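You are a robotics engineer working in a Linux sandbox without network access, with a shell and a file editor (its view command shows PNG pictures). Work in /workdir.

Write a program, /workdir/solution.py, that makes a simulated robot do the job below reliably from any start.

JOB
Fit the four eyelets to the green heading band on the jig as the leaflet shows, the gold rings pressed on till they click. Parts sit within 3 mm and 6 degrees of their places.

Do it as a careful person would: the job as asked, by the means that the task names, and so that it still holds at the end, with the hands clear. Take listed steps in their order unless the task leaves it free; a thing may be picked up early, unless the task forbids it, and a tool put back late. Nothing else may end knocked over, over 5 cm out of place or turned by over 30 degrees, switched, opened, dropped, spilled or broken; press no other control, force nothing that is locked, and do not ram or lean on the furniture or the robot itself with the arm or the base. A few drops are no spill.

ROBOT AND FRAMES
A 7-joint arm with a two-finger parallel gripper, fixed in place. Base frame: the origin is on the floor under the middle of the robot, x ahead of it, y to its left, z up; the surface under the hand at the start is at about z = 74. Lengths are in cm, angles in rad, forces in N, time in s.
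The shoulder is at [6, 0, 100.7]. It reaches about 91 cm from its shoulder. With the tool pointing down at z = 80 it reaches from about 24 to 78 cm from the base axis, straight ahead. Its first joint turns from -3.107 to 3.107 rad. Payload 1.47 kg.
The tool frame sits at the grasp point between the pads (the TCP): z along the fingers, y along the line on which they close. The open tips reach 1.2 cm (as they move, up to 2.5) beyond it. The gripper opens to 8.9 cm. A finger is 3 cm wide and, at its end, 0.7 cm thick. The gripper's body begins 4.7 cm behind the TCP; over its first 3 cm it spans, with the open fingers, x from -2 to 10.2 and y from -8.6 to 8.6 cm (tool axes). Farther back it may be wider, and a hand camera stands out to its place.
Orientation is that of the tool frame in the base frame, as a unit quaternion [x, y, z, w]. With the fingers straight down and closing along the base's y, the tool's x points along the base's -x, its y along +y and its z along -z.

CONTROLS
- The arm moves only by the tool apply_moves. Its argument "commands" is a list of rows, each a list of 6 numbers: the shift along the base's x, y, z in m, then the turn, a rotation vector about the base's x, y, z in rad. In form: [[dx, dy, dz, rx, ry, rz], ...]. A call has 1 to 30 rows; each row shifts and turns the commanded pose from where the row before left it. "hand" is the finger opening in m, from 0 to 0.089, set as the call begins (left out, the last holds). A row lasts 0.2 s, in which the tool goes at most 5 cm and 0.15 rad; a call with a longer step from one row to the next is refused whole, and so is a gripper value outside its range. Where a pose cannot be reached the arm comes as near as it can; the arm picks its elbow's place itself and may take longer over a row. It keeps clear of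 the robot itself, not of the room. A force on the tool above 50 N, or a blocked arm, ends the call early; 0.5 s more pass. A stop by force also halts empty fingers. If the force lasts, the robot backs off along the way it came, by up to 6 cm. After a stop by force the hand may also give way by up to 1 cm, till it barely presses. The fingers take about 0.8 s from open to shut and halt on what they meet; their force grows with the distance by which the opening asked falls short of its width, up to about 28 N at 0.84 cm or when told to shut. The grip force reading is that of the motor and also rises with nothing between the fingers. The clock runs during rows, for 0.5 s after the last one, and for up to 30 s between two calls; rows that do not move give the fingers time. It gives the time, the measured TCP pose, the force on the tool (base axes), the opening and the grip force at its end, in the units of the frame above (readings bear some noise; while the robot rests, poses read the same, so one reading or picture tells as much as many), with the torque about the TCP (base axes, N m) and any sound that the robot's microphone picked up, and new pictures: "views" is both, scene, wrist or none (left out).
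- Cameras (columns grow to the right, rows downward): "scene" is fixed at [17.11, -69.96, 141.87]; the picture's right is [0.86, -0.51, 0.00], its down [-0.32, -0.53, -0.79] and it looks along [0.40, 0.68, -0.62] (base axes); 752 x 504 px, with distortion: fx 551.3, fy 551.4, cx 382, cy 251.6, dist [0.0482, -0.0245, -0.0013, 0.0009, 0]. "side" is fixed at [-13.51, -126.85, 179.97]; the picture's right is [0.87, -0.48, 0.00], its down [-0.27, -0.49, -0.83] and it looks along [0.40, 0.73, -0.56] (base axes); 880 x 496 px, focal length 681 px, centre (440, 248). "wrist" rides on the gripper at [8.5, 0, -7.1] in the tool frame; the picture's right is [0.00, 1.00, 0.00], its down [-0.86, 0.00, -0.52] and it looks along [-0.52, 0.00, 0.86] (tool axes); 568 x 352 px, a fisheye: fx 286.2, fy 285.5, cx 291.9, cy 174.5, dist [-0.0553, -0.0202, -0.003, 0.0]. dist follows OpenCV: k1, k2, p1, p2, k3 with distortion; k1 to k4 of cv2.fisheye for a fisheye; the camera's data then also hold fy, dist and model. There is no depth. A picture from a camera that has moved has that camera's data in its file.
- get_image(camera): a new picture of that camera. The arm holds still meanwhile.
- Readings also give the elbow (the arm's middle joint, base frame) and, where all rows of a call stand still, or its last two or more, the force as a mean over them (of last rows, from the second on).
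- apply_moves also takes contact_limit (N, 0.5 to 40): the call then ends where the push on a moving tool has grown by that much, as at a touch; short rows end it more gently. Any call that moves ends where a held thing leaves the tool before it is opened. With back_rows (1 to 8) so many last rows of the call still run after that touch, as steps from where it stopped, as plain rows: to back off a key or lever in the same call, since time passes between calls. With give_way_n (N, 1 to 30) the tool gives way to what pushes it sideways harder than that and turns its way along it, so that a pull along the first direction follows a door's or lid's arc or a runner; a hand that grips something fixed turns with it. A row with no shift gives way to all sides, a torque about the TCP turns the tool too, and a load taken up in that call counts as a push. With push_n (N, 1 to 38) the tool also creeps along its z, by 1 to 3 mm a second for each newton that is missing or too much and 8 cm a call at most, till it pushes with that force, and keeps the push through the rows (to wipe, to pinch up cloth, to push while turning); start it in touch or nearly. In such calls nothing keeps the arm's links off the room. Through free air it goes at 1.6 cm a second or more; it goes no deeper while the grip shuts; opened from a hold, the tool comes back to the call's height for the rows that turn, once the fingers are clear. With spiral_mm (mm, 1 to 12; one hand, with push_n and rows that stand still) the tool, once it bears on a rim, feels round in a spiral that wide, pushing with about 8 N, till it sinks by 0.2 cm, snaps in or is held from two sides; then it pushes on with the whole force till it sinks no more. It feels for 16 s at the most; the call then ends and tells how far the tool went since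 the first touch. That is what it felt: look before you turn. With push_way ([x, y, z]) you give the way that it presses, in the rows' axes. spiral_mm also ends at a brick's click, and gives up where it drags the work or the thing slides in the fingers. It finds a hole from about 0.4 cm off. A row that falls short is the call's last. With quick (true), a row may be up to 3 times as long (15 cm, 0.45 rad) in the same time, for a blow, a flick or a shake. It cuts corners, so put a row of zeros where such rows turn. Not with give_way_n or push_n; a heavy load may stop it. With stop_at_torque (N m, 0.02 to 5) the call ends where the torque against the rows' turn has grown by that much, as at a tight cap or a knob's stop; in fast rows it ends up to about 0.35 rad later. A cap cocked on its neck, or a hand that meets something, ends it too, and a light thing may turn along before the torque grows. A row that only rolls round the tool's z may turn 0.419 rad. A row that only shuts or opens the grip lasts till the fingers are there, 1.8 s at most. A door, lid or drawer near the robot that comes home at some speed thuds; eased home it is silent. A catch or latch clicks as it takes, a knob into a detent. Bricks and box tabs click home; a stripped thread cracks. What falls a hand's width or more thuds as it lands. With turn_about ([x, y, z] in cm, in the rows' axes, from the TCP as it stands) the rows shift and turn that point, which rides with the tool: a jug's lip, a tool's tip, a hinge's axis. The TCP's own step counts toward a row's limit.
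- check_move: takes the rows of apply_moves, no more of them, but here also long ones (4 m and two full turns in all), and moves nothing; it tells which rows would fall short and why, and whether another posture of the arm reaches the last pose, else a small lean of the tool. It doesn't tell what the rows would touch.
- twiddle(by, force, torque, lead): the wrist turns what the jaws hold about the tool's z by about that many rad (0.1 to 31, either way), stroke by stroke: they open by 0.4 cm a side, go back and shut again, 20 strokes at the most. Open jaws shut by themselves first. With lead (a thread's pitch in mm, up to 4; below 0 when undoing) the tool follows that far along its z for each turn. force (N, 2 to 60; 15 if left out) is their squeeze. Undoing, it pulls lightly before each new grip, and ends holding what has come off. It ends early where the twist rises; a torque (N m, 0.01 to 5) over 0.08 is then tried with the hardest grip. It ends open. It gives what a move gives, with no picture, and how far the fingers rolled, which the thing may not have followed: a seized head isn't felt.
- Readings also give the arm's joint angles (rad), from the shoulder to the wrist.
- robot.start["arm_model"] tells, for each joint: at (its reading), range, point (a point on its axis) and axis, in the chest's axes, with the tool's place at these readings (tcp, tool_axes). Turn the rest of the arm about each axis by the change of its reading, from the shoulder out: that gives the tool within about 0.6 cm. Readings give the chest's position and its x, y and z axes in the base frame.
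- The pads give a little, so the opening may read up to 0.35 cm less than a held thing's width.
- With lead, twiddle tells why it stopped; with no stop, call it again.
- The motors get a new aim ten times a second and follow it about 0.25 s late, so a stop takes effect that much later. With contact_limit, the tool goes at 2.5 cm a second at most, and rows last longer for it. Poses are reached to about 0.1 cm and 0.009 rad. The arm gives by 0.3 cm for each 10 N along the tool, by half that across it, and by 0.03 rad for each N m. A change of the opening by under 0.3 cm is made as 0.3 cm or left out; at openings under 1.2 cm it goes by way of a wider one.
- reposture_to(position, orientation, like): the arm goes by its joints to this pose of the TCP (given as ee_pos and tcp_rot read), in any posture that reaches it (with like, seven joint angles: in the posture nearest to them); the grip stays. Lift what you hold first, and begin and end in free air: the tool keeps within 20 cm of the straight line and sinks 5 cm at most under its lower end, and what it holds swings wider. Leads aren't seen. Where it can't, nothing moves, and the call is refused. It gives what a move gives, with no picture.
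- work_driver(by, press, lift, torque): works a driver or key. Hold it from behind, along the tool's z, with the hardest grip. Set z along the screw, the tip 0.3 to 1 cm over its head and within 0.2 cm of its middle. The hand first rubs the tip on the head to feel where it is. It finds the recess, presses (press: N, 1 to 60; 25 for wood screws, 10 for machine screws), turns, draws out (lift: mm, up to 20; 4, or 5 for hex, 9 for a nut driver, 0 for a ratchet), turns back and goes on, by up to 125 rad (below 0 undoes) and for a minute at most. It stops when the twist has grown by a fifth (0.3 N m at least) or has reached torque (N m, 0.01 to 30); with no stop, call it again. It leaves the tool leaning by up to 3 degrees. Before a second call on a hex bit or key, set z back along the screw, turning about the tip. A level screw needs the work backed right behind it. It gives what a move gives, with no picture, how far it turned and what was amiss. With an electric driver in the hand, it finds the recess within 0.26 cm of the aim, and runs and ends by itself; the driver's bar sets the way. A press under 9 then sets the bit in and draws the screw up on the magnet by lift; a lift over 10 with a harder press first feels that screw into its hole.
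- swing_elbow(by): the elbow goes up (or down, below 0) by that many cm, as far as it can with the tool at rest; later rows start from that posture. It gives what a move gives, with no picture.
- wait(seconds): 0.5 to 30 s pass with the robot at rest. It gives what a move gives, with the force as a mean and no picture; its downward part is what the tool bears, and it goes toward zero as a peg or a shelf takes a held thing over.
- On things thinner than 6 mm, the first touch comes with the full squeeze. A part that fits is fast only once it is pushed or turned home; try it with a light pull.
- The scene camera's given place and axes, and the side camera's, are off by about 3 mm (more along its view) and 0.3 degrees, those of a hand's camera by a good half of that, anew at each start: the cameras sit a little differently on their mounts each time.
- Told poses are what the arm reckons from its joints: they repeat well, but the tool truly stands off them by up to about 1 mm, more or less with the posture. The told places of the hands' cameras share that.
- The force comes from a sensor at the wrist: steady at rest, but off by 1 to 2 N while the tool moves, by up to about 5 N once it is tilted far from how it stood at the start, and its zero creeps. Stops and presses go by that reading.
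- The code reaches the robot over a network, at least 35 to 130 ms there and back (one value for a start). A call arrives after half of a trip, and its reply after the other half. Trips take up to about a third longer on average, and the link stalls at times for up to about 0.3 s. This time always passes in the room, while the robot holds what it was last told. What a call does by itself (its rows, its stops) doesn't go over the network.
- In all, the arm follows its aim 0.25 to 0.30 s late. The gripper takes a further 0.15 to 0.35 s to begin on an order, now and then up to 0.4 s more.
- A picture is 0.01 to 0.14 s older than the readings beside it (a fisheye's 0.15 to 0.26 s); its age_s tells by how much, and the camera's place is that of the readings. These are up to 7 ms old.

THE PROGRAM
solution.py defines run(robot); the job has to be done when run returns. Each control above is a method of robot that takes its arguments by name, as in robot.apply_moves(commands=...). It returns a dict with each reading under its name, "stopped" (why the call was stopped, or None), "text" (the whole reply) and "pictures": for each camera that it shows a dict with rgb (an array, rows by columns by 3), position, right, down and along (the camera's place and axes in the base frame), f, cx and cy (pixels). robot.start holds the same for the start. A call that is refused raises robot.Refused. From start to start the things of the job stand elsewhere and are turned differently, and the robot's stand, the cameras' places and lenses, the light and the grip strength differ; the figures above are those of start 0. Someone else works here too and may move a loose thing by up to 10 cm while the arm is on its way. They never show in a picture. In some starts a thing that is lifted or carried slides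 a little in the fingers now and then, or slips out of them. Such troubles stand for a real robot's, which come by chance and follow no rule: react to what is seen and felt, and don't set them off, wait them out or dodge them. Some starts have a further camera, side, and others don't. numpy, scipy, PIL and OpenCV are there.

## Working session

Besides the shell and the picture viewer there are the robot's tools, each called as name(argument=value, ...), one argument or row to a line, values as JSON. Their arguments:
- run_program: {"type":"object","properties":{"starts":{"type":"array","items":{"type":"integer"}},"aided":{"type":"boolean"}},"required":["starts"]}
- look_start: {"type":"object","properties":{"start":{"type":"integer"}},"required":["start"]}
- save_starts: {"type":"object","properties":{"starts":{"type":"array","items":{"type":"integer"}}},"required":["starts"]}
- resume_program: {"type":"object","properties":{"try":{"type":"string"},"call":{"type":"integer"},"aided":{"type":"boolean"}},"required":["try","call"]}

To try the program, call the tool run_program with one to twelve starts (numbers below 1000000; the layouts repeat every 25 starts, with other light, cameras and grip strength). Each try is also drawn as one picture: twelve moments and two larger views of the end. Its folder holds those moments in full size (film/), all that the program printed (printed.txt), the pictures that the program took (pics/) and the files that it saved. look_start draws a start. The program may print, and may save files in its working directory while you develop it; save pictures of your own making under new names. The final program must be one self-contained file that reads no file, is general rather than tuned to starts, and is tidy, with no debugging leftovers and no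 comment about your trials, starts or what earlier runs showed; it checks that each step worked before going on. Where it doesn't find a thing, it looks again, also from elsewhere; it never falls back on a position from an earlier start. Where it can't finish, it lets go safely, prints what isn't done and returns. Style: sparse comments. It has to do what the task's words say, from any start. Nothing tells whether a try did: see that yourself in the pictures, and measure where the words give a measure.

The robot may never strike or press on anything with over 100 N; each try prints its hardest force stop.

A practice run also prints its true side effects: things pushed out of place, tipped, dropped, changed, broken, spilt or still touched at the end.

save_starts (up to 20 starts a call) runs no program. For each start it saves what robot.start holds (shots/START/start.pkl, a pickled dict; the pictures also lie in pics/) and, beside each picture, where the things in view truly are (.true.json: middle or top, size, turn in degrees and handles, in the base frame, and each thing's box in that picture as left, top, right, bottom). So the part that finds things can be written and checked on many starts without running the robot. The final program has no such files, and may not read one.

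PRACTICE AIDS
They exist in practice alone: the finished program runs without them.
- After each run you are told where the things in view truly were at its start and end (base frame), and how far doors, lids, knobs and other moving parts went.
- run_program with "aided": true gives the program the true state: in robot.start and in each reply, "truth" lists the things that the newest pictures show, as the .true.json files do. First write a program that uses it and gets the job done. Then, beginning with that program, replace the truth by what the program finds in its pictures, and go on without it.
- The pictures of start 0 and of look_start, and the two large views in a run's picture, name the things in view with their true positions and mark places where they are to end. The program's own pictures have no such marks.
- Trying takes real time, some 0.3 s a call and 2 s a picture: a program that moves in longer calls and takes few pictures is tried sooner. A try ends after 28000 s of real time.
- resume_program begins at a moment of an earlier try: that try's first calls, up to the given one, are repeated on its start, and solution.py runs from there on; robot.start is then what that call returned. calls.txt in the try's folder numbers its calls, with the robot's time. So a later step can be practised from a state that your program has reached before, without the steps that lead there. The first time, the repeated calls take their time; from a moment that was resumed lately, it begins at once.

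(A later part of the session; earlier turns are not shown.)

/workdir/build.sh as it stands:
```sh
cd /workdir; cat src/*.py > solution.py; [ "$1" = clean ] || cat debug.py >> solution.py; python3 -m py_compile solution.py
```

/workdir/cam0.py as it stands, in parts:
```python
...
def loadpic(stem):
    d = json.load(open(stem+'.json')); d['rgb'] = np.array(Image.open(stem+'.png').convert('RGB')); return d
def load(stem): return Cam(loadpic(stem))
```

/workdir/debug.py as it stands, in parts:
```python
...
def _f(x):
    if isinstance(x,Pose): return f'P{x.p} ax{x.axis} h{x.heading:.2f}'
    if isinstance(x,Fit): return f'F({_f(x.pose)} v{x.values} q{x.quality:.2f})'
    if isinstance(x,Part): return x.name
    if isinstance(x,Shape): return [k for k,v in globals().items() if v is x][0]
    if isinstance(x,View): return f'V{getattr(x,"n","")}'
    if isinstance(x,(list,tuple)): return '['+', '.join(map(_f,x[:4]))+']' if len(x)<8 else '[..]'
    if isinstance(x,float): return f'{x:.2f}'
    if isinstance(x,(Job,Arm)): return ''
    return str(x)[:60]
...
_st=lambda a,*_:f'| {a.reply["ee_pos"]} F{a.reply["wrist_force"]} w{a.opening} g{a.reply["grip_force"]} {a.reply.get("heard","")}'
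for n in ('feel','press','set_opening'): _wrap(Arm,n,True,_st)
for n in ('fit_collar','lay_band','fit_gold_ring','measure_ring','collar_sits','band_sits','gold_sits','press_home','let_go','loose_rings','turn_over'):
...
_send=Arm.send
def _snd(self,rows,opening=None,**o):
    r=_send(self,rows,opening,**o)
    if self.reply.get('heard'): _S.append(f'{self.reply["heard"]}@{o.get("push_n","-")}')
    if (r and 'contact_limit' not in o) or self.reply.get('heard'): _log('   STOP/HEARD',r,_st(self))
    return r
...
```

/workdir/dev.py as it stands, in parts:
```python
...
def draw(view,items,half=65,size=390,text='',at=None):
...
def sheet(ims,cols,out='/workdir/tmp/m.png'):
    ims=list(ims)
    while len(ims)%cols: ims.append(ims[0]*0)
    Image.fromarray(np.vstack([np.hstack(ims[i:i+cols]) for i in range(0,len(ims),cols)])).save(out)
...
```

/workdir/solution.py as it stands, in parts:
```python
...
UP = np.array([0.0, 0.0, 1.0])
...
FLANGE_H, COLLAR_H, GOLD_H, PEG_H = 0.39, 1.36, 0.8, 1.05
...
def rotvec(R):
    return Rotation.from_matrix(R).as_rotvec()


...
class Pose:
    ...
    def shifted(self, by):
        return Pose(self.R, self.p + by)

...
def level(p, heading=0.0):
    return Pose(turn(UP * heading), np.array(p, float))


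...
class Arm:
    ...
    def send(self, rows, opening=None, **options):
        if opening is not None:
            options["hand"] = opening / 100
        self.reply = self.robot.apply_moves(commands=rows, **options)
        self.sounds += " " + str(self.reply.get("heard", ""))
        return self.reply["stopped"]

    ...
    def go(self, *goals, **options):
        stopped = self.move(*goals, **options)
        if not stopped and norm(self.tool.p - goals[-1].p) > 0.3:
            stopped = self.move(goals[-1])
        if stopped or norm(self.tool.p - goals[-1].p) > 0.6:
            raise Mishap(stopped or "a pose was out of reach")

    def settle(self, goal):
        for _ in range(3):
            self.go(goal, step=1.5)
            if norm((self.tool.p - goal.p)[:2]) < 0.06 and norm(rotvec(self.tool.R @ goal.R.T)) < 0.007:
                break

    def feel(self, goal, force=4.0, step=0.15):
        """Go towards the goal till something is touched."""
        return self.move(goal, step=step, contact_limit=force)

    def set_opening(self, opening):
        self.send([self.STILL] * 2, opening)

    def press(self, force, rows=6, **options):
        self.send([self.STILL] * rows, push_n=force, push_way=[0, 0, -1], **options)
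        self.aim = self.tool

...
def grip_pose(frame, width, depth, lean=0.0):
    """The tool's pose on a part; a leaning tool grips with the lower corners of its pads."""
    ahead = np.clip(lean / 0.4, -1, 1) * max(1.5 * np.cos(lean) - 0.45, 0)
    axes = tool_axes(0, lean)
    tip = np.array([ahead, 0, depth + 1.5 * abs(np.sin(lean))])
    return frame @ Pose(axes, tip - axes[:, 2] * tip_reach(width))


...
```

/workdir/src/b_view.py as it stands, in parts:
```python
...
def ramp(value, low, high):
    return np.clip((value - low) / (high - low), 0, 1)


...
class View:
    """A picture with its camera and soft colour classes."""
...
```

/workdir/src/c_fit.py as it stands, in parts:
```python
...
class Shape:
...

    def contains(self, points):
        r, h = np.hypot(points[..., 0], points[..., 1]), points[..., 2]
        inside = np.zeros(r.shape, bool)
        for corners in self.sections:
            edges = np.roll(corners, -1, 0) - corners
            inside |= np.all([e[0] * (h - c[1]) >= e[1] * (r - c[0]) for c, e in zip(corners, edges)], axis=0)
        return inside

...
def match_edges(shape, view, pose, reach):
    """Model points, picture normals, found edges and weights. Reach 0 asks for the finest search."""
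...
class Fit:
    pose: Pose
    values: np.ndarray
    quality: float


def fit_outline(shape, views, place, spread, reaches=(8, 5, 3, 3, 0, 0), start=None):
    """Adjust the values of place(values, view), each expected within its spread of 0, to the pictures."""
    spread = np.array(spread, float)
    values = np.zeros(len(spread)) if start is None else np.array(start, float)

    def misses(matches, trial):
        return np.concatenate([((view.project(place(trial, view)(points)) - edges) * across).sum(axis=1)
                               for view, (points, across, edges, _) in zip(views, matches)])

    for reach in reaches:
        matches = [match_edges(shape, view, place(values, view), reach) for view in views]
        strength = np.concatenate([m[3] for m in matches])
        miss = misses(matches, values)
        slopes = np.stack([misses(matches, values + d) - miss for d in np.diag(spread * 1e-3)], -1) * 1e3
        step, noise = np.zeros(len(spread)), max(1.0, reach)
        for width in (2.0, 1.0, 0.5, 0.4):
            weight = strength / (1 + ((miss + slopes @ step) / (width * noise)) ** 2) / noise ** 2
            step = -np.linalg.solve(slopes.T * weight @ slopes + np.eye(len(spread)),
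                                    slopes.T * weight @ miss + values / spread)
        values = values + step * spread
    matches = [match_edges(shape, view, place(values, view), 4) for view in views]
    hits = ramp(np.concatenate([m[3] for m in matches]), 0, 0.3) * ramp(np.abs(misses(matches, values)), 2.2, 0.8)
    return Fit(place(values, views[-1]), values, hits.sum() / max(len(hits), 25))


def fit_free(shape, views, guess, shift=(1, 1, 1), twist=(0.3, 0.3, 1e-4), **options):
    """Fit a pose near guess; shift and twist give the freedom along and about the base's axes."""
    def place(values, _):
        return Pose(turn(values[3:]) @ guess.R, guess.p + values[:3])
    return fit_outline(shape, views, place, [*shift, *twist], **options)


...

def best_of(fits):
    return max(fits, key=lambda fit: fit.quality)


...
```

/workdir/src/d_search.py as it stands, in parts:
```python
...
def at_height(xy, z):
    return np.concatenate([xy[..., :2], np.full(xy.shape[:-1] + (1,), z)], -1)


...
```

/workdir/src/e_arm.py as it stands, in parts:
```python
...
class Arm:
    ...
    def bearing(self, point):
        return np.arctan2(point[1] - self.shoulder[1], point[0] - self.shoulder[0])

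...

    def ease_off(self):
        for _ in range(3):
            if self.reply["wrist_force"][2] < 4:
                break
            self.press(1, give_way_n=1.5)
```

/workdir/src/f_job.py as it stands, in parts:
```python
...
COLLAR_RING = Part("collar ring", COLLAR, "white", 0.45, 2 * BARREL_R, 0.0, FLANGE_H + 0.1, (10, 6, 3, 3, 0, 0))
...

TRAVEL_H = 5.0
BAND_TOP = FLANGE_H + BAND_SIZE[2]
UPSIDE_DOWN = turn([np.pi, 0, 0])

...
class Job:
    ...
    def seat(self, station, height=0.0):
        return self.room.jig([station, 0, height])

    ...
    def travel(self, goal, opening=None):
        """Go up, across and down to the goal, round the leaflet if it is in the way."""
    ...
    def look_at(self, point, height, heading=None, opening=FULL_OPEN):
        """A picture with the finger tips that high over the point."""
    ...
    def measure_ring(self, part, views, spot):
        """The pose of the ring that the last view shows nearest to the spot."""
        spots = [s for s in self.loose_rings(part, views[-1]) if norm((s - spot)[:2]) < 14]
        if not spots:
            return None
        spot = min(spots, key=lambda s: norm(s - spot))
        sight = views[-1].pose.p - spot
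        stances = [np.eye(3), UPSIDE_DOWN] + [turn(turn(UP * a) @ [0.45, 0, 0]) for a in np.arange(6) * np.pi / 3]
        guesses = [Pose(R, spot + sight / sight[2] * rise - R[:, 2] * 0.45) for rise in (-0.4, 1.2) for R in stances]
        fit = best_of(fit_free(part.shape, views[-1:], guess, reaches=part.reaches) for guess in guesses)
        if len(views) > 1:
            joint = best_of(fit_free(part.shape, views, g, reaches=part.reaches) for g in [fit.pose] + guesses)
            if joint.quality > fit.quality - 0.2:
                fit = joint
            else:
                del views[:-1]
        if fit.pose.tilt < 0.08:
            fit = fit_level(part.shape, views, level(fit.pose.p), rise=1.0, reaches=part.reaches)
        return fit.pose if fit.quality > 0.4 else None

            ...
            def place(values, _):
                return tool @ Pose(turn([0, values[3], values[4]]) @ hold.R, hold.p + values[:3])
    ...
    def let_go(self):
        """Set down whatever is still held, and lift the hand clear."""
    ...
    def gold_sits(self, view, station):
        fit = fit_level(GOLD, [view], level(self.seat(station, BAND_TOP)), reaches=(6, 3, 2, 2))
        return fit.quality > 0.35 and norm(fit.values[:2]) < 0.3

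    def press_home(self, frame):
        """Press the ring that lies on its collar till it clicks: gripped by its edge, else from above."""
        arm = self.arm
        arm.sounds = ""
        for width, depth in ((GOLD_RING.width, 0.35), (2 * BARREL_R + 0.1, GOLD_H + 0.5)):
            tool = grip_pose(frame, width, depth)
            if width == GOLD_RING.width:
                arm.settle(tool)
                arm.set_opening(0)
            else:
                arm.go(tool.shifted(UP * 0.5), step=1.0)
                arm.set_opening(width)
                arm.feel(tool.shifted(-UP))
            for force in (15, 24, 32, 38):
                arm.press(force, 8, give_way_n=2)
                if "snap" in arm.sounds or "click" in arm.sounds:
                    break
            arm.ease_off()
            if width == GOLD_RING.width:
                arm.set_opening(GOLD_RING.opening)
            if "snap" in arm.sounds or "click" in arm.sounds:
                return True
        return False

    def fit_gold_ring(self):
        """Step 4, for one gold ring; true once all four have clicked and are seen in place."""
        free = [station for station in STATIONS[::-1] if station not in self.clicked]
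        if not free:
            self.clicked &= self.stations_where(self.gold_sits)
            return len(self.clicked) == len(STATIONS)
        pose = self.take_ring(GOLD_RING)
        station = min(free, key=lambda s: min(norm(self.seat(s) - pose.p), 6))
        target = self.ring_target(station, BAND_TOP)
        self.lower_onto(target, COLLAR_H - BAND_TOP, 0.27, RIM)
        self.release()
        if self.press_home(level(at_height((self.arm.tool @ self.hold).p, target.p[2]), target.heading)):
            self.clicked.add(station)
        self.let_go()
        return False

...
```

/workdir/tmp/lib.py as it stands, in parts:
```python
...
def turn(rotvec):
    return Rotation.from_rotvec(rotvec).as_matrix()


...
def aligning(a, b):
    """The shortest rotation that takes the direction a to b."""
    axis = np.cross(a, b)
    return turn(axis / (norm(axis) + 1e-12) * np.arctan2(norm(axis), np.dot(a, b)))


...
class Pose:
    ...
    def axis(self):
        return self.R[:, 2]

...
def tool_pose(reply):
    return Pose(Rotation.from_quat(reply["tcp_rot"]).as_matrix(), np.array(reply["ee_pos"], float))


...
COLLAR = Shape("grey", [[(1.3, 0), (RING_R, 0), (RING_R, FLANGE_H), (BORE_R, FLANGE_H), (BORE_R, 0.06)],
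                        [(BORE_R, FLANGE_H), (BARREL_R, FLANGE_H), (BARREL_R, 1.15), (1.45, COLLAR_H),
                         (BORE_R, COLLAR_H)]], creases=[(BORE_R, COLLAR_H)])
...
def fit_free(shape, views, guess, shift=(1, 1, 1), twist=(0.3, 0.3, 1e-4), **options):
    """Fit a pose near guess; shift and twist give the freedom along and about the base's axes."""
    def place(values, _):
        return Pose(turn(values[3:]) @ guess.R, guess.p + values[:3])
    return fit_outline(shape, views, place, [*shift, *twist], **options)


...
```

View /workdir/runs/009_start0/film.png

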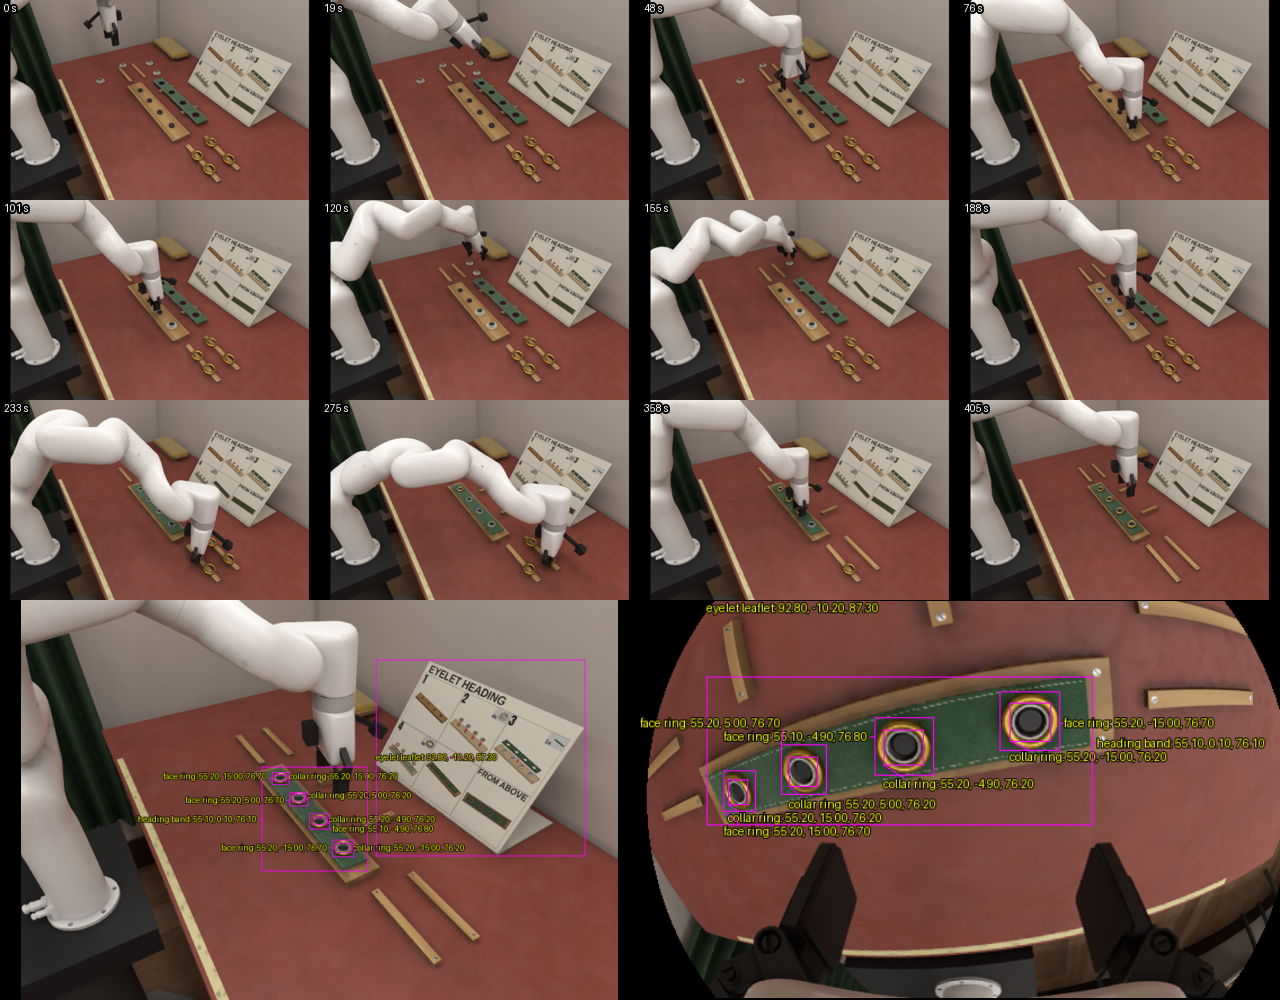

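```bash
cd /workdir && awk '{print}' runs/009_start0/calls.txt | sed -n '160,176p'; ls runs/009_start0/pics | head -20; ls runs/009_start0/pics | wc -l
```

```text
160 234.4 s get_image
161 236.0 s apply_moves
162 237.2 s apply_moves
163 241.6 s apply_moves
164 241.7 s get_image
165 242.9 s apply_moves
166 245.2 s apply_moves
167 246.6 s apply_moves
168 247.6 s apply_moves
169 248.6 s apply_moves
170 250.5 s apply_moves
171 252.7 s apply_moves
172 254.9 s apply_moves
173 256.7 s apply_moves
174 258.5 s apply_moves
175 260.1 s apply_moves
176 260.1 s get_image
000_scene.json
000_scene.png
000_side.json
000_side.png
000_wrist.json
000_wrist.png
001_wrist.json
001_wrist.png
005_wrist.json
005_wrist.png
008_wrist.json
008_wrist.png
010_wrist.json
010_wrist.png
011_scene.json
011_scene.png
012_side.json
012_side.png
013_wrist.json
013_wrist.png
172
```

```bash
cd /workdir && cat > exp.sh <<'E'
cd /workdir; cat src/*.py > solution.py; cat "$1" >> solution.py; python3 -m py_compile solution.py
E
cat > tmp/e1.py <<'E'

def run(robot):
    arm=Arm(robot)
    def st(t): r=arm.reply; print(t,r['time_s'],r['ee_pos'],np.round(rotvec(arm.tool.R@tool.R.T),3),r['wrist_force'],r['ft_torque'],r['grip_width'],r['grip_force'],r.get('heard'),r['stopped'] and r['stopped'][:30])
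    W=3.1
    tool=grip_pose(level([55.14,14.96,76.24],0.3),W,GOLD_H+0.5)
    arm.go(tool.shifted(UP*0.5),step=1.0); arm.set_opening(W); arm.settle(tool); st('hover')
    arm.feel(tool.shifted(-UP),3,0.1); st('touch')
    for k in range(6):
        arm.send([[0,0,-0.001,0,0,0]]*2); st('pos')
        if arm.reply['wrist_force'][2]>40: break
    arm.send([[0,0,0.003,0,0,0]]*6); st('up')
    arm.aim=arm.tool; arm.settle(tool); st('hover')
    arm.feel(tool.shifted(-UP*2.5),38,0.1); st('lim38')
    arm.send([[0,0,0.003,0,0,0]]*6); st('up')
    arm.aim=arm.tool; arm.settle(tool); st('hover')
    arm.feel(tool.shifted(-UP),3,0.1); st('touch')
    arm.press(38,12); st('push38')
    arm.send([[0,0,0.003,0,0,0]]*6); st('up')
E
sh exp.sh tmp/e1.py
```

```text
(no output)
```

resume_program(
  try="009_start0",
  call=167,
)

```text
start 0: the program ran to its end; ended at 275 s after 18 calls; force stops 1, the hardest at 51 N; side effects: none; picture: runs/010_start0/film.png
truly, at the start (base frame, cm): collar ring middle [72.4, 28.0, 74.7], turned -176.0 degrees; collar ring middle [40.9, 36.4, 74.7], turned 6.0 degrees; collar ring middle [58.6, 46.5, 74.7], turned 36.0 degrees; collar ring middle [74.4, 40.4, 74.7], turned 58.0 degrees; heading band middle [68.2, 0.0, 75.8], turned -90.0 degrees; face ring middle [55.2, -32.7, 75.3], turned -80.0 degrees; face ring middle [55.2, -39.5, 75.3], turned -90.0 degrees; face ring middle [63.9, -30.4, 75.3], turned -94.0 degrees; face ring middle [64.2, -39.8, 75.3], turned -90.0 degrees
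truly, at the end (base frame, cm): collar ring middle [55.2, 5.0, 76.2], turned 169.0 degrees; collar ring middle [55.3, -15.0, 76.2], turned -58.0 degrees; collar ring middle [55.2, -5.0, 76.2], turned -12.0 degrees; collar ring middle [55.3, 15.0, 76.2], turned 52.0 degrees; heading band middle [55.3, 0.0, 76.1], turned -90.0 degrees; face ring middle [55.3, 15.0, 76.7], turned -10.0 degrees; face ring middle [55.2, -39.5, 75.3], turned -90.0 degrees; face ring middle [63.9, -30.4, 75.3], turned -94.0 degrees; face ring middle [64.2, -39.8, 75.3], turned -90.0 degrees; eyelet leaflet middle [92.8, -10.2, 87.3], turned -88.0 degrees
hover 250.2 [55.13, 14.91, 79.95] [-0.003  0.004  0.003] [0.0, -0.4, 0.3] [0.05, 0.0, 0.01] 3.08 0.1 None None
touch 251.7 [55.11, 14.92, 79.7] [-0.002  0.002  0.003] [0.2, -0.5, 0.4] [0.06, 0.02, -0.01] 3.08 0.2 None stopped in row 5: the force on
pos 252.7 [55.15, 14.94, 79.69] [-0.002  0.002  0.003] [-0.9, -0.8, 4.1] [0.05, 0.05, 0.0] 3.08 0.1 None None
pos 253.7 [55.13, 14.98, 79.67] [-0.002  0.002  0.003] [-3.5, -1.4, 8.3] [0.03, 0.06, 0.0] 3.08 0.2 None None
pos 254.7 [55.14, 14.99, 79.65] [-0.002  0.002  0.003] [-5.3, -2.0, 12.2] [0.0, 0.14, 0.0] 3.11 0.8 None None
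pos 255.9 [55.17, 14.98, 79.54] [-0.001 -0.004 -0.001] [-4.6, -1.6, 14.0] [0.05, 0.17, -0.03] 3.11 1.3 snap None
pos 256.9 [55.17, 14.98, 79.53] [-0.001 -0.004 -0.001] [-7.1, -1.9, 17.6] [0.04, 0.25, -0.02] 3.16 2.3 None None
pos 257.9 [55.17, 14.99, 79.53] [-0.001 -0.004 -0.001] [-9.3, -2.8, 22.0] [0.03, 0.3, -0.03] 3.16 2.8 None None
up 259.7 [55.11, 14.96, 80.26] [-0.002 -0.002 -0.001] [0.2, -0.4, 0.4] [0.04, 0.03, 0.01] 3.08 0.1 None None
hover 260.7 [55.12, 14.92, 80.02] [-0.002 -0.    -0.001] [0.3, -0.3, 0.3] [0.03, 0.04, 0.01] 3.08 0.0 None None
lim38 266.5 [55.45, 15.13, 79.51] [-0.002 -0.     0.003] [-2.6, -1.1, 6.0] [0.02, 0.08, 0.0] 3.28 0.0 None stopped in row 26: the force o
up 268.3 [55.5, 15.12, 81.22] [-0.004 -0.003  0.003] [0.2, -0.4, 0.1] [0.05, 0.04, 0.01] 3.05 0.1 None None
hover 269.3 [55.18, 14.92, 80.02] [ 0.005 -0.003  0.003] [0.3, -0.6, 0.3] [0.09, 0.04, 0.01] 3.05 0.1 None None
touch 271.5 [55.21, 14.95, 79.58] [ 0.005 -0.003  0.001] [0.1, -0.3, 0.6] [0.02, 0.04, 0.0] 3.05 0.0 None stopped in row 8: the force on
push38 273.4 [55.33, 14.99, 79.51] [-0.001  0.004 -0.005] [-0.2, -0.2, 2.3] [0.07, 0.06, 0.01] 3.81 0.3 None stopped in row 7: the force on
up 275.2 [55.35, 15.01, 81.34] [-0.005 -0.005 -0.005] [0.1, -0.3, 0.1] [0.03, 0.04, 0.0] 3.08 0.2 None None
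```

```bash
cd /workdir && cat > tmp/e1.py <<'E'

def run(robot):
    arm=Arm(robot)
    def st(t): r=arm.reply; print(t,r['time_s'],r['ee_pos'],np.round(rotvec(arm.tool.R@tool.R.T),3),r['wrist_force'],r['ft_torque'],r['grip_width'],r['grip_force'],r.get('heard'),r['stopped'] and r['stopped'][:30])
    W=2.3
    tool=grip_pose(level([55.14,14.96,76.24],0.3),W,GOLD_H+0.5)
    arm.go(tool.shifted(UP*0.5),step=1.0); arm.set_opening(W); arm.settle(tool); st('hover')
    arm.feel(tool.shifted(-UP),3,0.1); st('touch')
    out=turn(UP*0.3)[:,0]
    for k in range(12):
        F=np.array(arm.reply['wrist_force'])
        d=-0.3*UP-0.08*out+0.02*F*[1,1,0]
        arm.send([[*(d/200),0,0,0]]*2); st('pos')
        if arm.reply['wrist_force'][2]>40: break
    arm.send([[0,0,0.005,0,0,0]]*8); st('up')
E
sh exp.sh tmp/e1.py
```

```text
(no output)
```

resume_program(
  try="009_start0",
  call=167,
)

```text
start 0: the program ran to its end; ended at 268 s after 19 calls; force stops 1, the hardest at 50 N; side effects: none; picture: runs/011_start0/film.png
truly, at the start (base frame, cm): collar ring middle [72.4, 28.0, 74.7], turned -176.0 degrees; collar ring middle [40.9, 36.4, 74.7], turned 6.0 degrees; collar ring middle [58.6, 46.5, 74.7], turned 36.0 degrees; collar ring middle [74.4, 40.4, 74.7], turned 58.0 degrees; heading band middle [68.2, 0.0, 75.8], turned -90.0 degrees; face ring middle [55.2, -32.7, 75.3], turned -80.0 degrees; face ring middle [55.2, -39.5, 75.3], turned -90.0 degrees; face ring middle [63.9, -30.4, 75.3], turned -94.0 degrees; face ring middle [64.2, -39.8, 75.3], turned -90.0 degrees
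truly, at the end (base frame, cm): collar ring middle [55.2, 5.0, 76.2], turned 169.0 degrees; collar ring middle [55.3, -15.0, 76.2], turned -57.0 degrees; collar ring middle [55.2, -5.0, 76.2], turned -12.0 degrees; collar ring middle [55.1, 15.0, 76.2], turned 55.0 degrees; heading band middle [55.2, 0.0, 76.1], turned -90.0 degrees; face ring middle [55.1, 15.0, 76.7], turned -7.0 degrees; face ring middle [55.2, -39.5, 75.3], turned -90.0 degrees; face ring middle [63.9, -30.4, 75.3], turned -94.0 degrees; face ring middle [64.2, -39.8, 75.3], turned -90.0 degrees
hover 252.2 [55.04, 14.99, 79.97] [-0.002  0.002 -0.005] [-0.1, -0.7, 0.1] [0.09, -0.01, 0.0] 2.27 0.1 None None
touch 253.8 [55.11, 14.98, 79.74] [-0.002 -0.     0.003] [0.0, -0.4, 0.9] [0.05, 0.0, 0.01] 2.27 0.1 None stopped in row 5: the force on
pos 254.8 [55.14, 14.98, 79.73] [-0.002 -0.002  0.003] [-1.5, -0.1, 5.7] [0.05, 0.03, 0.0] 2.27 0.1 None None
pos 255.8 [55.13, 14.98, 79.72] [-0.001 -0.006  0.003] [-1.9, -0.3, 10.2] [0.05, 0.07, 0.02] 2.27 0.1 None None
pos 256.8 [55.13, 15.0, 79.71] [ 0.001 -0.008  0.003] [-3.3, -1.3, 15.0] [0.02, 0.08, 0.01] 2.27 0.6 None None
pos 257.8 [55.11, 14.98, 79.68] [ 0.    -0.014  0.003] [-2.3, -0.4, 18.5] [0.03, 0.08, 0.01] 2.32 1.4 None None
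pos 258.9 [55.14, 14.98, 79.63] [ 0.001 -0.01   0.003] [-0.1, -0.6, 1.3] [0.07, 0.05, 0.01] 2.27 0.1 snap stopped in row 2: the force on
pos 259.9 [55.07, 14.97, 79.63] [ 0.002 -0.012  0.003] [0.3, -0.4, 5.1] [0.08, 0.09, 0.01] 2.27 0.4 None None
pos 260.9 [55.07, 14.97, 79.61] [ 0.002 -0.012  0.003] [-1.7, -1.3, 10.6] [0.06, 0.2, 0.01] 2.27 0.4 None None
pos 261.9 [55.06, 14.98, 79.61] [ 0.002 -0.014  0.003] [-1.7, -1.1, 15.1] [0.02, 0.25, 0.01] 2.27 0.6 None None
pos 263.0 [55.06, 14.97, 79.6] [ 0.003 -0.018  0.003] [-0.4, 0.0, 18.6] [0.07, 0.27, 0.0] 2.32 1.1 None None
pos 263.9 [55.05, 14.99, 79.59] [ 0.003 -0.02   0.003] [-3.2, -1.0, 24.2] [0.04, 0.36, 0.0] 2.35 2.6 None None
pos 264.9 [55.04, 15.01, 79.59] [ 0.005 -0.021  0.003] [-3.5, -1.2, 29.0] [0.01, 0.42, 0.0] 2.41 3.2 None None
pos 265.9 [55.03, 15.02, 79.58] [ 0.004 -0.024  0.003] [-3.5, -1.2, 33.7] [-0.04, 0.46, 0.0] 2.41 3.4 None None
up 268.1 [54.3, 14.68, 81.5] [ 0.001 -0.01   0.003] [0.1, -0.4, 0.0] [0.05, 0.02, 0.0] 2.27 0.1 None None
```

```bash
cd /workdir && cat >> dev.py <<'E'
def runview(run,n):
    """View number n (as in log.txt) of a run"""
    d=glob.glob(f'/workdir/runs/{run}')[0]
    M=pickle.load(open(d+'/meta.pkl','rb')); m=M[n-1]
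    fs=sorted((f[:-4] for f in glob.glob(d+'/pics/*.png') if not os.path.basename(f).startswith('000')),key=lambda f:int(os.path.basename(f).split('_')[0]))
    pic=loadpic(fs[n-1]); assert fs[n-1].endswith(m['camera']),(fs[n-1],m)
    v=View(pic,m['gains'],m['mount'] and Pose(*m['mount']),m['reply']) if m['camera']=='wrist' else View(pic)
    v.tool=tool_pose(m['reply']); v.reply=m['reply']; v.file=fs[n-1]+'.png'; v.raw=pic['rgb']
    return v
def show(run,ns,cols=3,scale=0.8):
    ims=[]
    for n in ns:
        v=runview(run,n); im=cv2.resize(v.raw,(int(568*scale),int(352*scale)),interpolation=cv2.INTER_AREA)
        cv2.putText(im,f'{n} t={v.reply["time_s"]}',(3,14),0,0.45,(255,255,0)); ims.append(im)
    sheet(ims,cols)
E
grep -n "measure_ring\|fit_level" runs/009_start0/log.txt | cut -c1-220 | head -70
```

```text
7:  53.3     fit_level COLLAR [V18wr] [ 0.  0. -0.] 0.67
8:  53.3 measure_ring  collar ring [V18wr] [40.6  36.   75.19]  -> P[40.79 36.29 73.74] ax[0. 0. 1.] h-0.00 
11:  55.6     fit_level COLLAR [V18wr, V19wr] [-0.01 -0.02 -0.02] 0.72
12:  55.6 measure_ring  collar ring [V18wr, V19wr] [40.79 36.29 73.74]  -> P[40.84 36.34 73.95] ax[-0. -0.  1.] h-0.00 
20:  70.1     fit_level PEG [V21wr] [ 0.    0.01 -0.  ] 0.96
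24:  79.9     fit_level FLANGE [V22wr] [-0.02  0.03 -0.  ] 0.94
25:  79.9     fit_level RIM [V22wr] [ 0.03  0.01 -0.  ] 0.80
31:  84.5     fit_level COLLAR [V25wr] [-0.01 -0.01 -0.04] 0.68
32:  84.5 measure_ring  collar ring [V25wr] [57.8  45.6  75.19]  -> P[58.52 46.42 73.78] ax[ 0. -0.  1.] h-0.00 
35:  86.7     fit_level COLLAR [V25wr, V26wr] [-0.02 -0.02 -0.03] 0.73
36:  86.7 measure_ring  collar ring [V25wr, V26wr] [58.52 46.42 73.78]  -> P[58.56 46.44 73.94] ax[-0. -0.  1.] h-0.00 
44: 101.0     fit_level PEG [V28wr] [-0.01  0.01  0.  ] 1.00
50: 112.6     fit_level FLANGE [V29wr] [-0.12 -0.01 -0.  ] 0.95
51: 112.6     fit_level RIM [V29wr] [-0.06 -0.02 -0.  ] 0.89
59: 119.5     fit_level COLLAR [V34wr] [-0.03  0.   -0.08] 0.61
60: 119.5 measure_ring  collar ring [V34wr] [72.2  27.2  75.19]  -> P[72.3  27.91 73.81] ax[-0. -0.  1.] h0.00 
63: 121.9     fit_level COLLAR [V34wr, V35wr] [-0.02 -0.01 -0.03] 0.70
64: 121.9 measure_ring  collar ring [V34wr, V35wr] [72.3  27.91 73.81]  -> P[72.34 27.89 73.96] ax[-0. -0.  1.] h-0.00 
72: 135.3     fit_level PEG [V37wr] [ 0.02 -0.01 -0.  ] 1.00
77: 145.1     fit_level FLANGE [V38wr] [-0.07  0.03 -0.  ] 0.95
78: 145.1     fit_level RIM [V38wr] [-0.04  0.03 -0.  ] 0.93
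86: 152.4     fit_level COLLAR [V43wr] [-0.04  0.01 -0.14] 0.74
87: 152.4 measure_ring  collar ring [V43wr] [74.2  39.6  75.19]  -> P[74.32 40.38 73.94] ax[-0.  0.  1.] h-0.00 
90: 154.5 measure_ring  collar ring [V43wr, V44wr] [74.32 40.38 73.94]  -> P[74.38 40.41 74.78] ax[-0.15 -0.06 -0.99] h-0.00 
98: 168.4     fit_level PEG [V46wr] [ 0.01 -0.   -0.  ] 1.00
104: 182.4     fit_level FLANGE [V47wr] [-0.09 -0.05 -0.  ] 0.95
105: 182.4     fit_level RIM [V47wr] [-0.05 -0.04 -0.  ] 0.91
108: 184.1     fit_level FLANGE [V48wr] [-0.12 -0.07 -0.  ] 0.90
109: 184.1     fit_level RIM [V48wr] [-0.03 -0.   -0.  ] 0.82
111: 184.1     fit_level FLANGE [V48wr] [-0.07 -0.04 -0.  ] 0.96
112: 184.1     fit_level RIM [V48wr] [-0.04 -0.05 -0.  ] 0.77
114: 186.4     fit_level FLANGE [V49wr] [-0.   -0.01 -0.  ] 0.91
115: 186.4     fit_level RIM [V49wr] [ 0.03  0.01 -0.  ] 0.78
117: 186.4     fit_level FLANGE [V49wr] [-0.12  0.04 -0.  ] 0.95
118: 186.4     fit_level RIM [V49wr] [-0.08  0.02 -0.  ] 0.70
121: 191.3     fit_level BAND [V52wr] [-0.  0. -0.] 0.99
123: 196.4     fit_level BAND [V53wr] [ 0.01  0.   -0.  ] 0.97
125: 197.9     fit_level BAND [V54wr] [-0.01  0.01 -0.  ] 0.89
135: 220.3     fit_level RIM [V57wr] [ 0.  0. -0.] 0.84
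137: 220.3     fit_level RIM [V57wr] [-0.01 -0.01 -0.  ] 0.83
139: 222.6     fit_level RIM [V58wr] [ 0.06  0.   -0.  ] 0.78
141: 222.6     fit_level RIM [V58wr] [-0. -0. -0.] 0.79
146: 225.1     fit_level GOLD [V60wr] [-0.01  0.   -0.04] 0.87
147: 225.1 measure_ring  gold ring [V60wr] [ 55.   -32.4   75.19]  -> P[ 55.17 -32.74  74.89] ax[ 0. -0.  1.] h0.00 
150: 227.6     fit_level GOLD [V60wr, V61wr] [ 0.01 -0.01  0.02] 0.87
151: 227.6 measure_ring  gold ring [V60wr, V61wr] [ 55.17 -32.74  74.89]  -> P[ 55.17 -32.75  74.95] ax[ 0. -0.  1.] h0.00 
159: 241.6     fit_level RIM [V63wr] [-0.02 -0.04 -0.  ] 0.91
175: 264.3 measure_ring  gold ring [V66wr] [ 63.4  -39.6   75.19]  -> P[ 64.15 -39.79  74.89] ax[-0.07 -0.05  1.  ] h-0.00 
178: 267.1     fit_level GOLD [V66wr, V67wr] [ 0.02 -0.02  0.04] 0.84
179: 267.1 measure_ring  gold ring [V66wr, V67wr] [ 64.15 -39.79  74.89]  -> P[ 64.13 -39.79  74.83] ax[ 0. -0.  1.] h0.00 
187: 282.4     fit_level RIM [V69wr] [-0.05  0.   -0.  ] 1.00
211: 322.2     fit_level GOLD [V72wr] [-0.02  0.01 -0.07] 0.94
212: 322.2 measure_ring  gold ring [V72wr] [ 63.   -30.    75.19]  -> P[ 63.86 -30.38  74.82] ax[-0. -0.  1.] h0.00 
215: 325.5     fit_level GOLD [V72wr, V73wr] [ 0.   -0.01  0.01] 0.89
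216: 325.5 measure_ring  gold ring [V72wr, V73wr] [ 63.86 -30.38  74.82]  -> P[ 63.87 -30.39  74.85] ax[ 0. -0.  1.] h0.00 
224: 338.8     fit_level RIM [V75wr] [-0.03 -0.01 -0.  ] 1.00
242: 362.5 measure_ring  gold ring [V78wr] [ 54.6  -39.2   75.19]  -> P[ 55.15 -39.51  74.88] ax[-0.06 -0.05  1.  ] h-0.01 
245: 365.3     fit_level GOLD [V78wr, V79wr] [ 0.01 -0.02  0.03] 0.85
246: 365.3 measure_ring  gold ring [V78wr, V79wr] [ 55.15 -39.51  74.88]  -> P[ 55.13 -39.51  74.83] ax[ 0. -0.  1.] h0.00 
254: 380.1     fit_level RIM [V81wr] [-0.07 -0.03 -0.  ] 0.93
267: 400.3     fit_level GOLD [V82wr] [-0.03 -0.   -0.  ] 0.69
269: 400.3     fit_level GOLD [V82wr] [-0.03 -0.04 -0.  ] 0.74
271: 402.6     fit_level GOLD [V83wr] [-0.02  0.02 -0.  ] 0.74
273: 402.6     fit_level GOLD [V83wr] [-0.12  0.1  -0.  ] 0.68
```

```bash
cd /workdir && cat > tmp/t2.py <<'E'
import sys; sys.path.insert(0,'/workdir')
from dev import *
V=[runview('009*',n) for n in (43,44)]
up=fit_free(COLLAR,V,level([74.32,40.38,73.94]),reaches=COLLAR_RING.reaches)
dn=fit_free(COLLAR,V,Pose(aligning(-UP,np.array([-0.15,-0.06,-0.99]))@UPSIDE_DOWN,np.array([74.38,40.41,74.78])),reaches=COLLAR_RING.reaches)
for f in (up,dn): print(f.pose.p,f.pose.axis,f.quality)
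sheet([draw(v,[(COLLAR,f.pose)]) for f in (up,dn) for v in V],4)
E
python3 tmp/t2.py
```

```text
[74.322 40.393 73.988] [-0.009  0.001  1.   ] 0.7462563991789256
[74.412 40.42  74.533] [-0.203 -0.077 -0.976] 0.891294209175768
```

View /workdir/tmp/m.png

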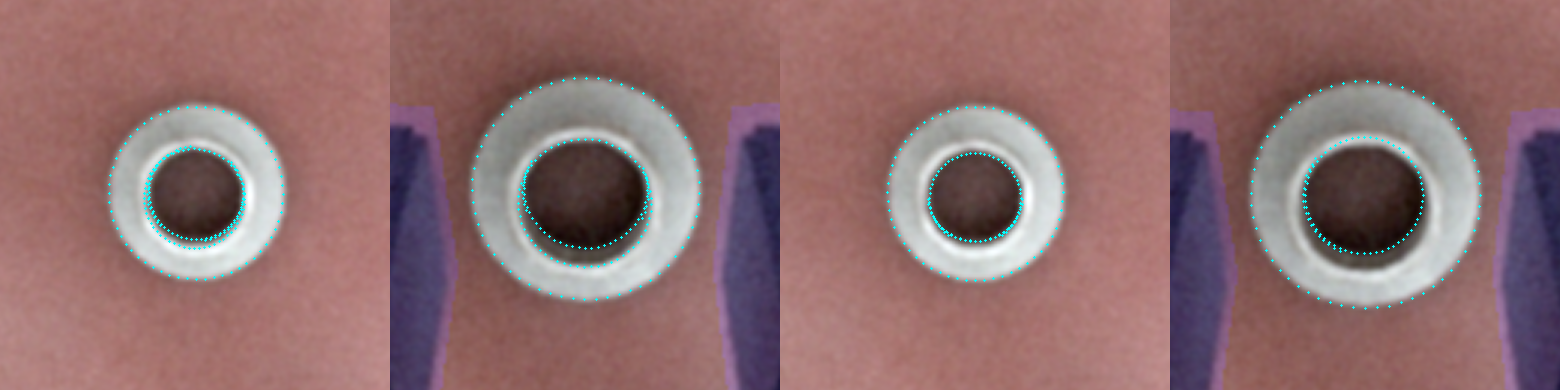

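```bash
cd /workdir && python3 - <<'E'
p='src/c_fit.py'; s=open(p).read()
s=s.replace('''    quality: float

''','''    quality: float   # the share of the outline that lies on the colour's border
    accuracy: float  # the share of all edges that are met to a fraction of a pixel

''',1)
a=s.index("    matches = [match_edges(shape, view, place(values, view), 4)"); b=s.index("def fit_free")
s=s[:a]+'''    scores = []
    for reach, near, far in ((4, 0.8, 2.2), (reaches[-1], 0.2, 1.2)):
        matches = [match_edges(shape, view, place(values, view), reach) for view in views]
        hits = ramp(np.concatenate([m[3] for m in matches]), 0, 0.3) * ramp(abs(misses(matches, values)), far, near)
        scores.append(hits.sum() / max(len(hits), 25))
    return Fit(place(values, views[-1]), values, *scores)


'''+s[b:]
s=s.replace('''def best_of(fits):
    return max(fits, key=lambda fit: fit.quality)''','''def best_of(fits, doubt=lambda pose: 0):
    return max(fits, key=lambda fit: fit.accuracy + 0.5 * fit.quality - doubt(fit.pose))''')
open(p,'w').write(s)

p='src/f_job.py'; s=open(p).read()
s=s.replace('''        fit = best_of(fit_free(part.shape, views[-1:], guess, reaches=part.reaches) for guess in guesses)
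        if len(views) > 1:
            joint = best_of(fit_free(part.shape, views, g, reaches=part.reaches) for g in [fit.pose] + guesses)
''','''
        def doubt(pose):
            sunk = self.room.table_z - part.shape.lowest(pose)
            return 0.5 * max(0, sunk - 0.3) + 0.1 * (pose.axis[2] < 0) + 0.1 * np.sin(pose.tilt)

        def best(views, guesses):
            return best_of((fit_free(part.shape, views, guess, reaches=part.reaches) for guess in guesses), doubt)

        fit = best(views[-1:], guesses)
        if len(views) > 1:
            joint = best(views, [fit.pose] + guesses)
''')
a=s.index("    def press_home"); b=s.index("    def fit_gold_ring")
s=s[:a]+'''    def press_home(self, station):
        """Press the ring that lies on its collar from above, ever harder, till it clicks."""
        arm, point = self.arm, self.seat(station, BAND_TOP + GOLD_H + 0.5)
        tool = grip_pose(level(point, arm.bearing(point)), PRESS_OPENING, 0)
        self.travel(tool.shifted(UP), PRESS_OPENING)
        arm.settle(tool)
        arm.sounds = ""
        if arm.feel(tool.shifted(-UP * 0.9), 3, 0.1):
            for _ in range(14):
                if arm.clicked or arm.reply["wrist_force"][2] > 40 or arm.bear_down(tool, 0.22):
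                    break
        arm.lift_off()
        return arm.clicked

'''+s[b:]
s=s.replace('''        if self.press_home(level(at_height((self.arm.tool @ self.hold).p, target.p[2]), target.heading)):
            self.clicked.add(station)
        self.let_go()
''','''        if self.gold_sits(self.look_at(self.seat(station), 5.0), station) and self.press_home(station):
            self.clicked.add(station)
''')
s=s.replace("TRAVEL_H = 5.0\n","TRAVEL_H = 5.0\nPRESS_OPENING = 2.6\n")
open(p,'w').write(s)

p='src/e_arm.py'; s=open(p).read()
s=s.replace('''    def ease_off(self):''','''    def bear_down(self, upright, by):
        """Push that much deeper. The arm bends outwards under load, so steer against the sideways force."""
        shift = turn(UP * self.bearing(upright.p)) @ [-0.3 * by, 0, -by]
        shift[:2] += 0.02 * np.array(self.reply["wrist_force"][:2])
        twist = 0.5 * rotvec(upright.R @ self.tool.R.T)
        stopped = self.send([[*map(float, shift / 200), *map(float, twist / 2)]] * 2)
        self.aim = self.tool if stopped else Pose(turn(twist) @ self.aim.R, self.aim.p + shift)
        return stopped

    def lift_off(self):
        self.go(self.tool, self.tool.shifted(UP * 2), step=0.7)

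    @property
    def clicked(self):
        return "snap" in self.sounds or "click" in self.sounds

    def ease_off(self):''')
open(p,'w').write(s)

p='src/c_fit.py'; s=open(p).read()
s=s.replace('''    def contains(self''','''    def lowest(self, pose):
        return pose.p[2] + (np.vstack(self.sections) @ [-np.sin(pose.tilt), pose.axis[2]]).min()

    def contains(self''')
open(p,'w').write(s)
s=open('debug.py').read()
s=s.replace("q{x.quality:.2f})","q{x.quality:.2f} a{x.accuracy:.2f})").replace("for n in ('feel','press','set_opening')","for n in ('feel','press','set_opening','bear_down')")
s=s.replace('''_S.append(f'{self.reply["heard"]}@{o.get("push_n","-")}')''','''_S.append(f'{self.reply["time_s"]:.0f}s {self.reply["heard"]}@{f0:.0f}')''').replace("    r=_send(self","    f0=self.reply['wrist_force'][2]; r=_send(self")
open('debug.py','w').write(s)
E
sh build.sh
```

```text
(no output)
```

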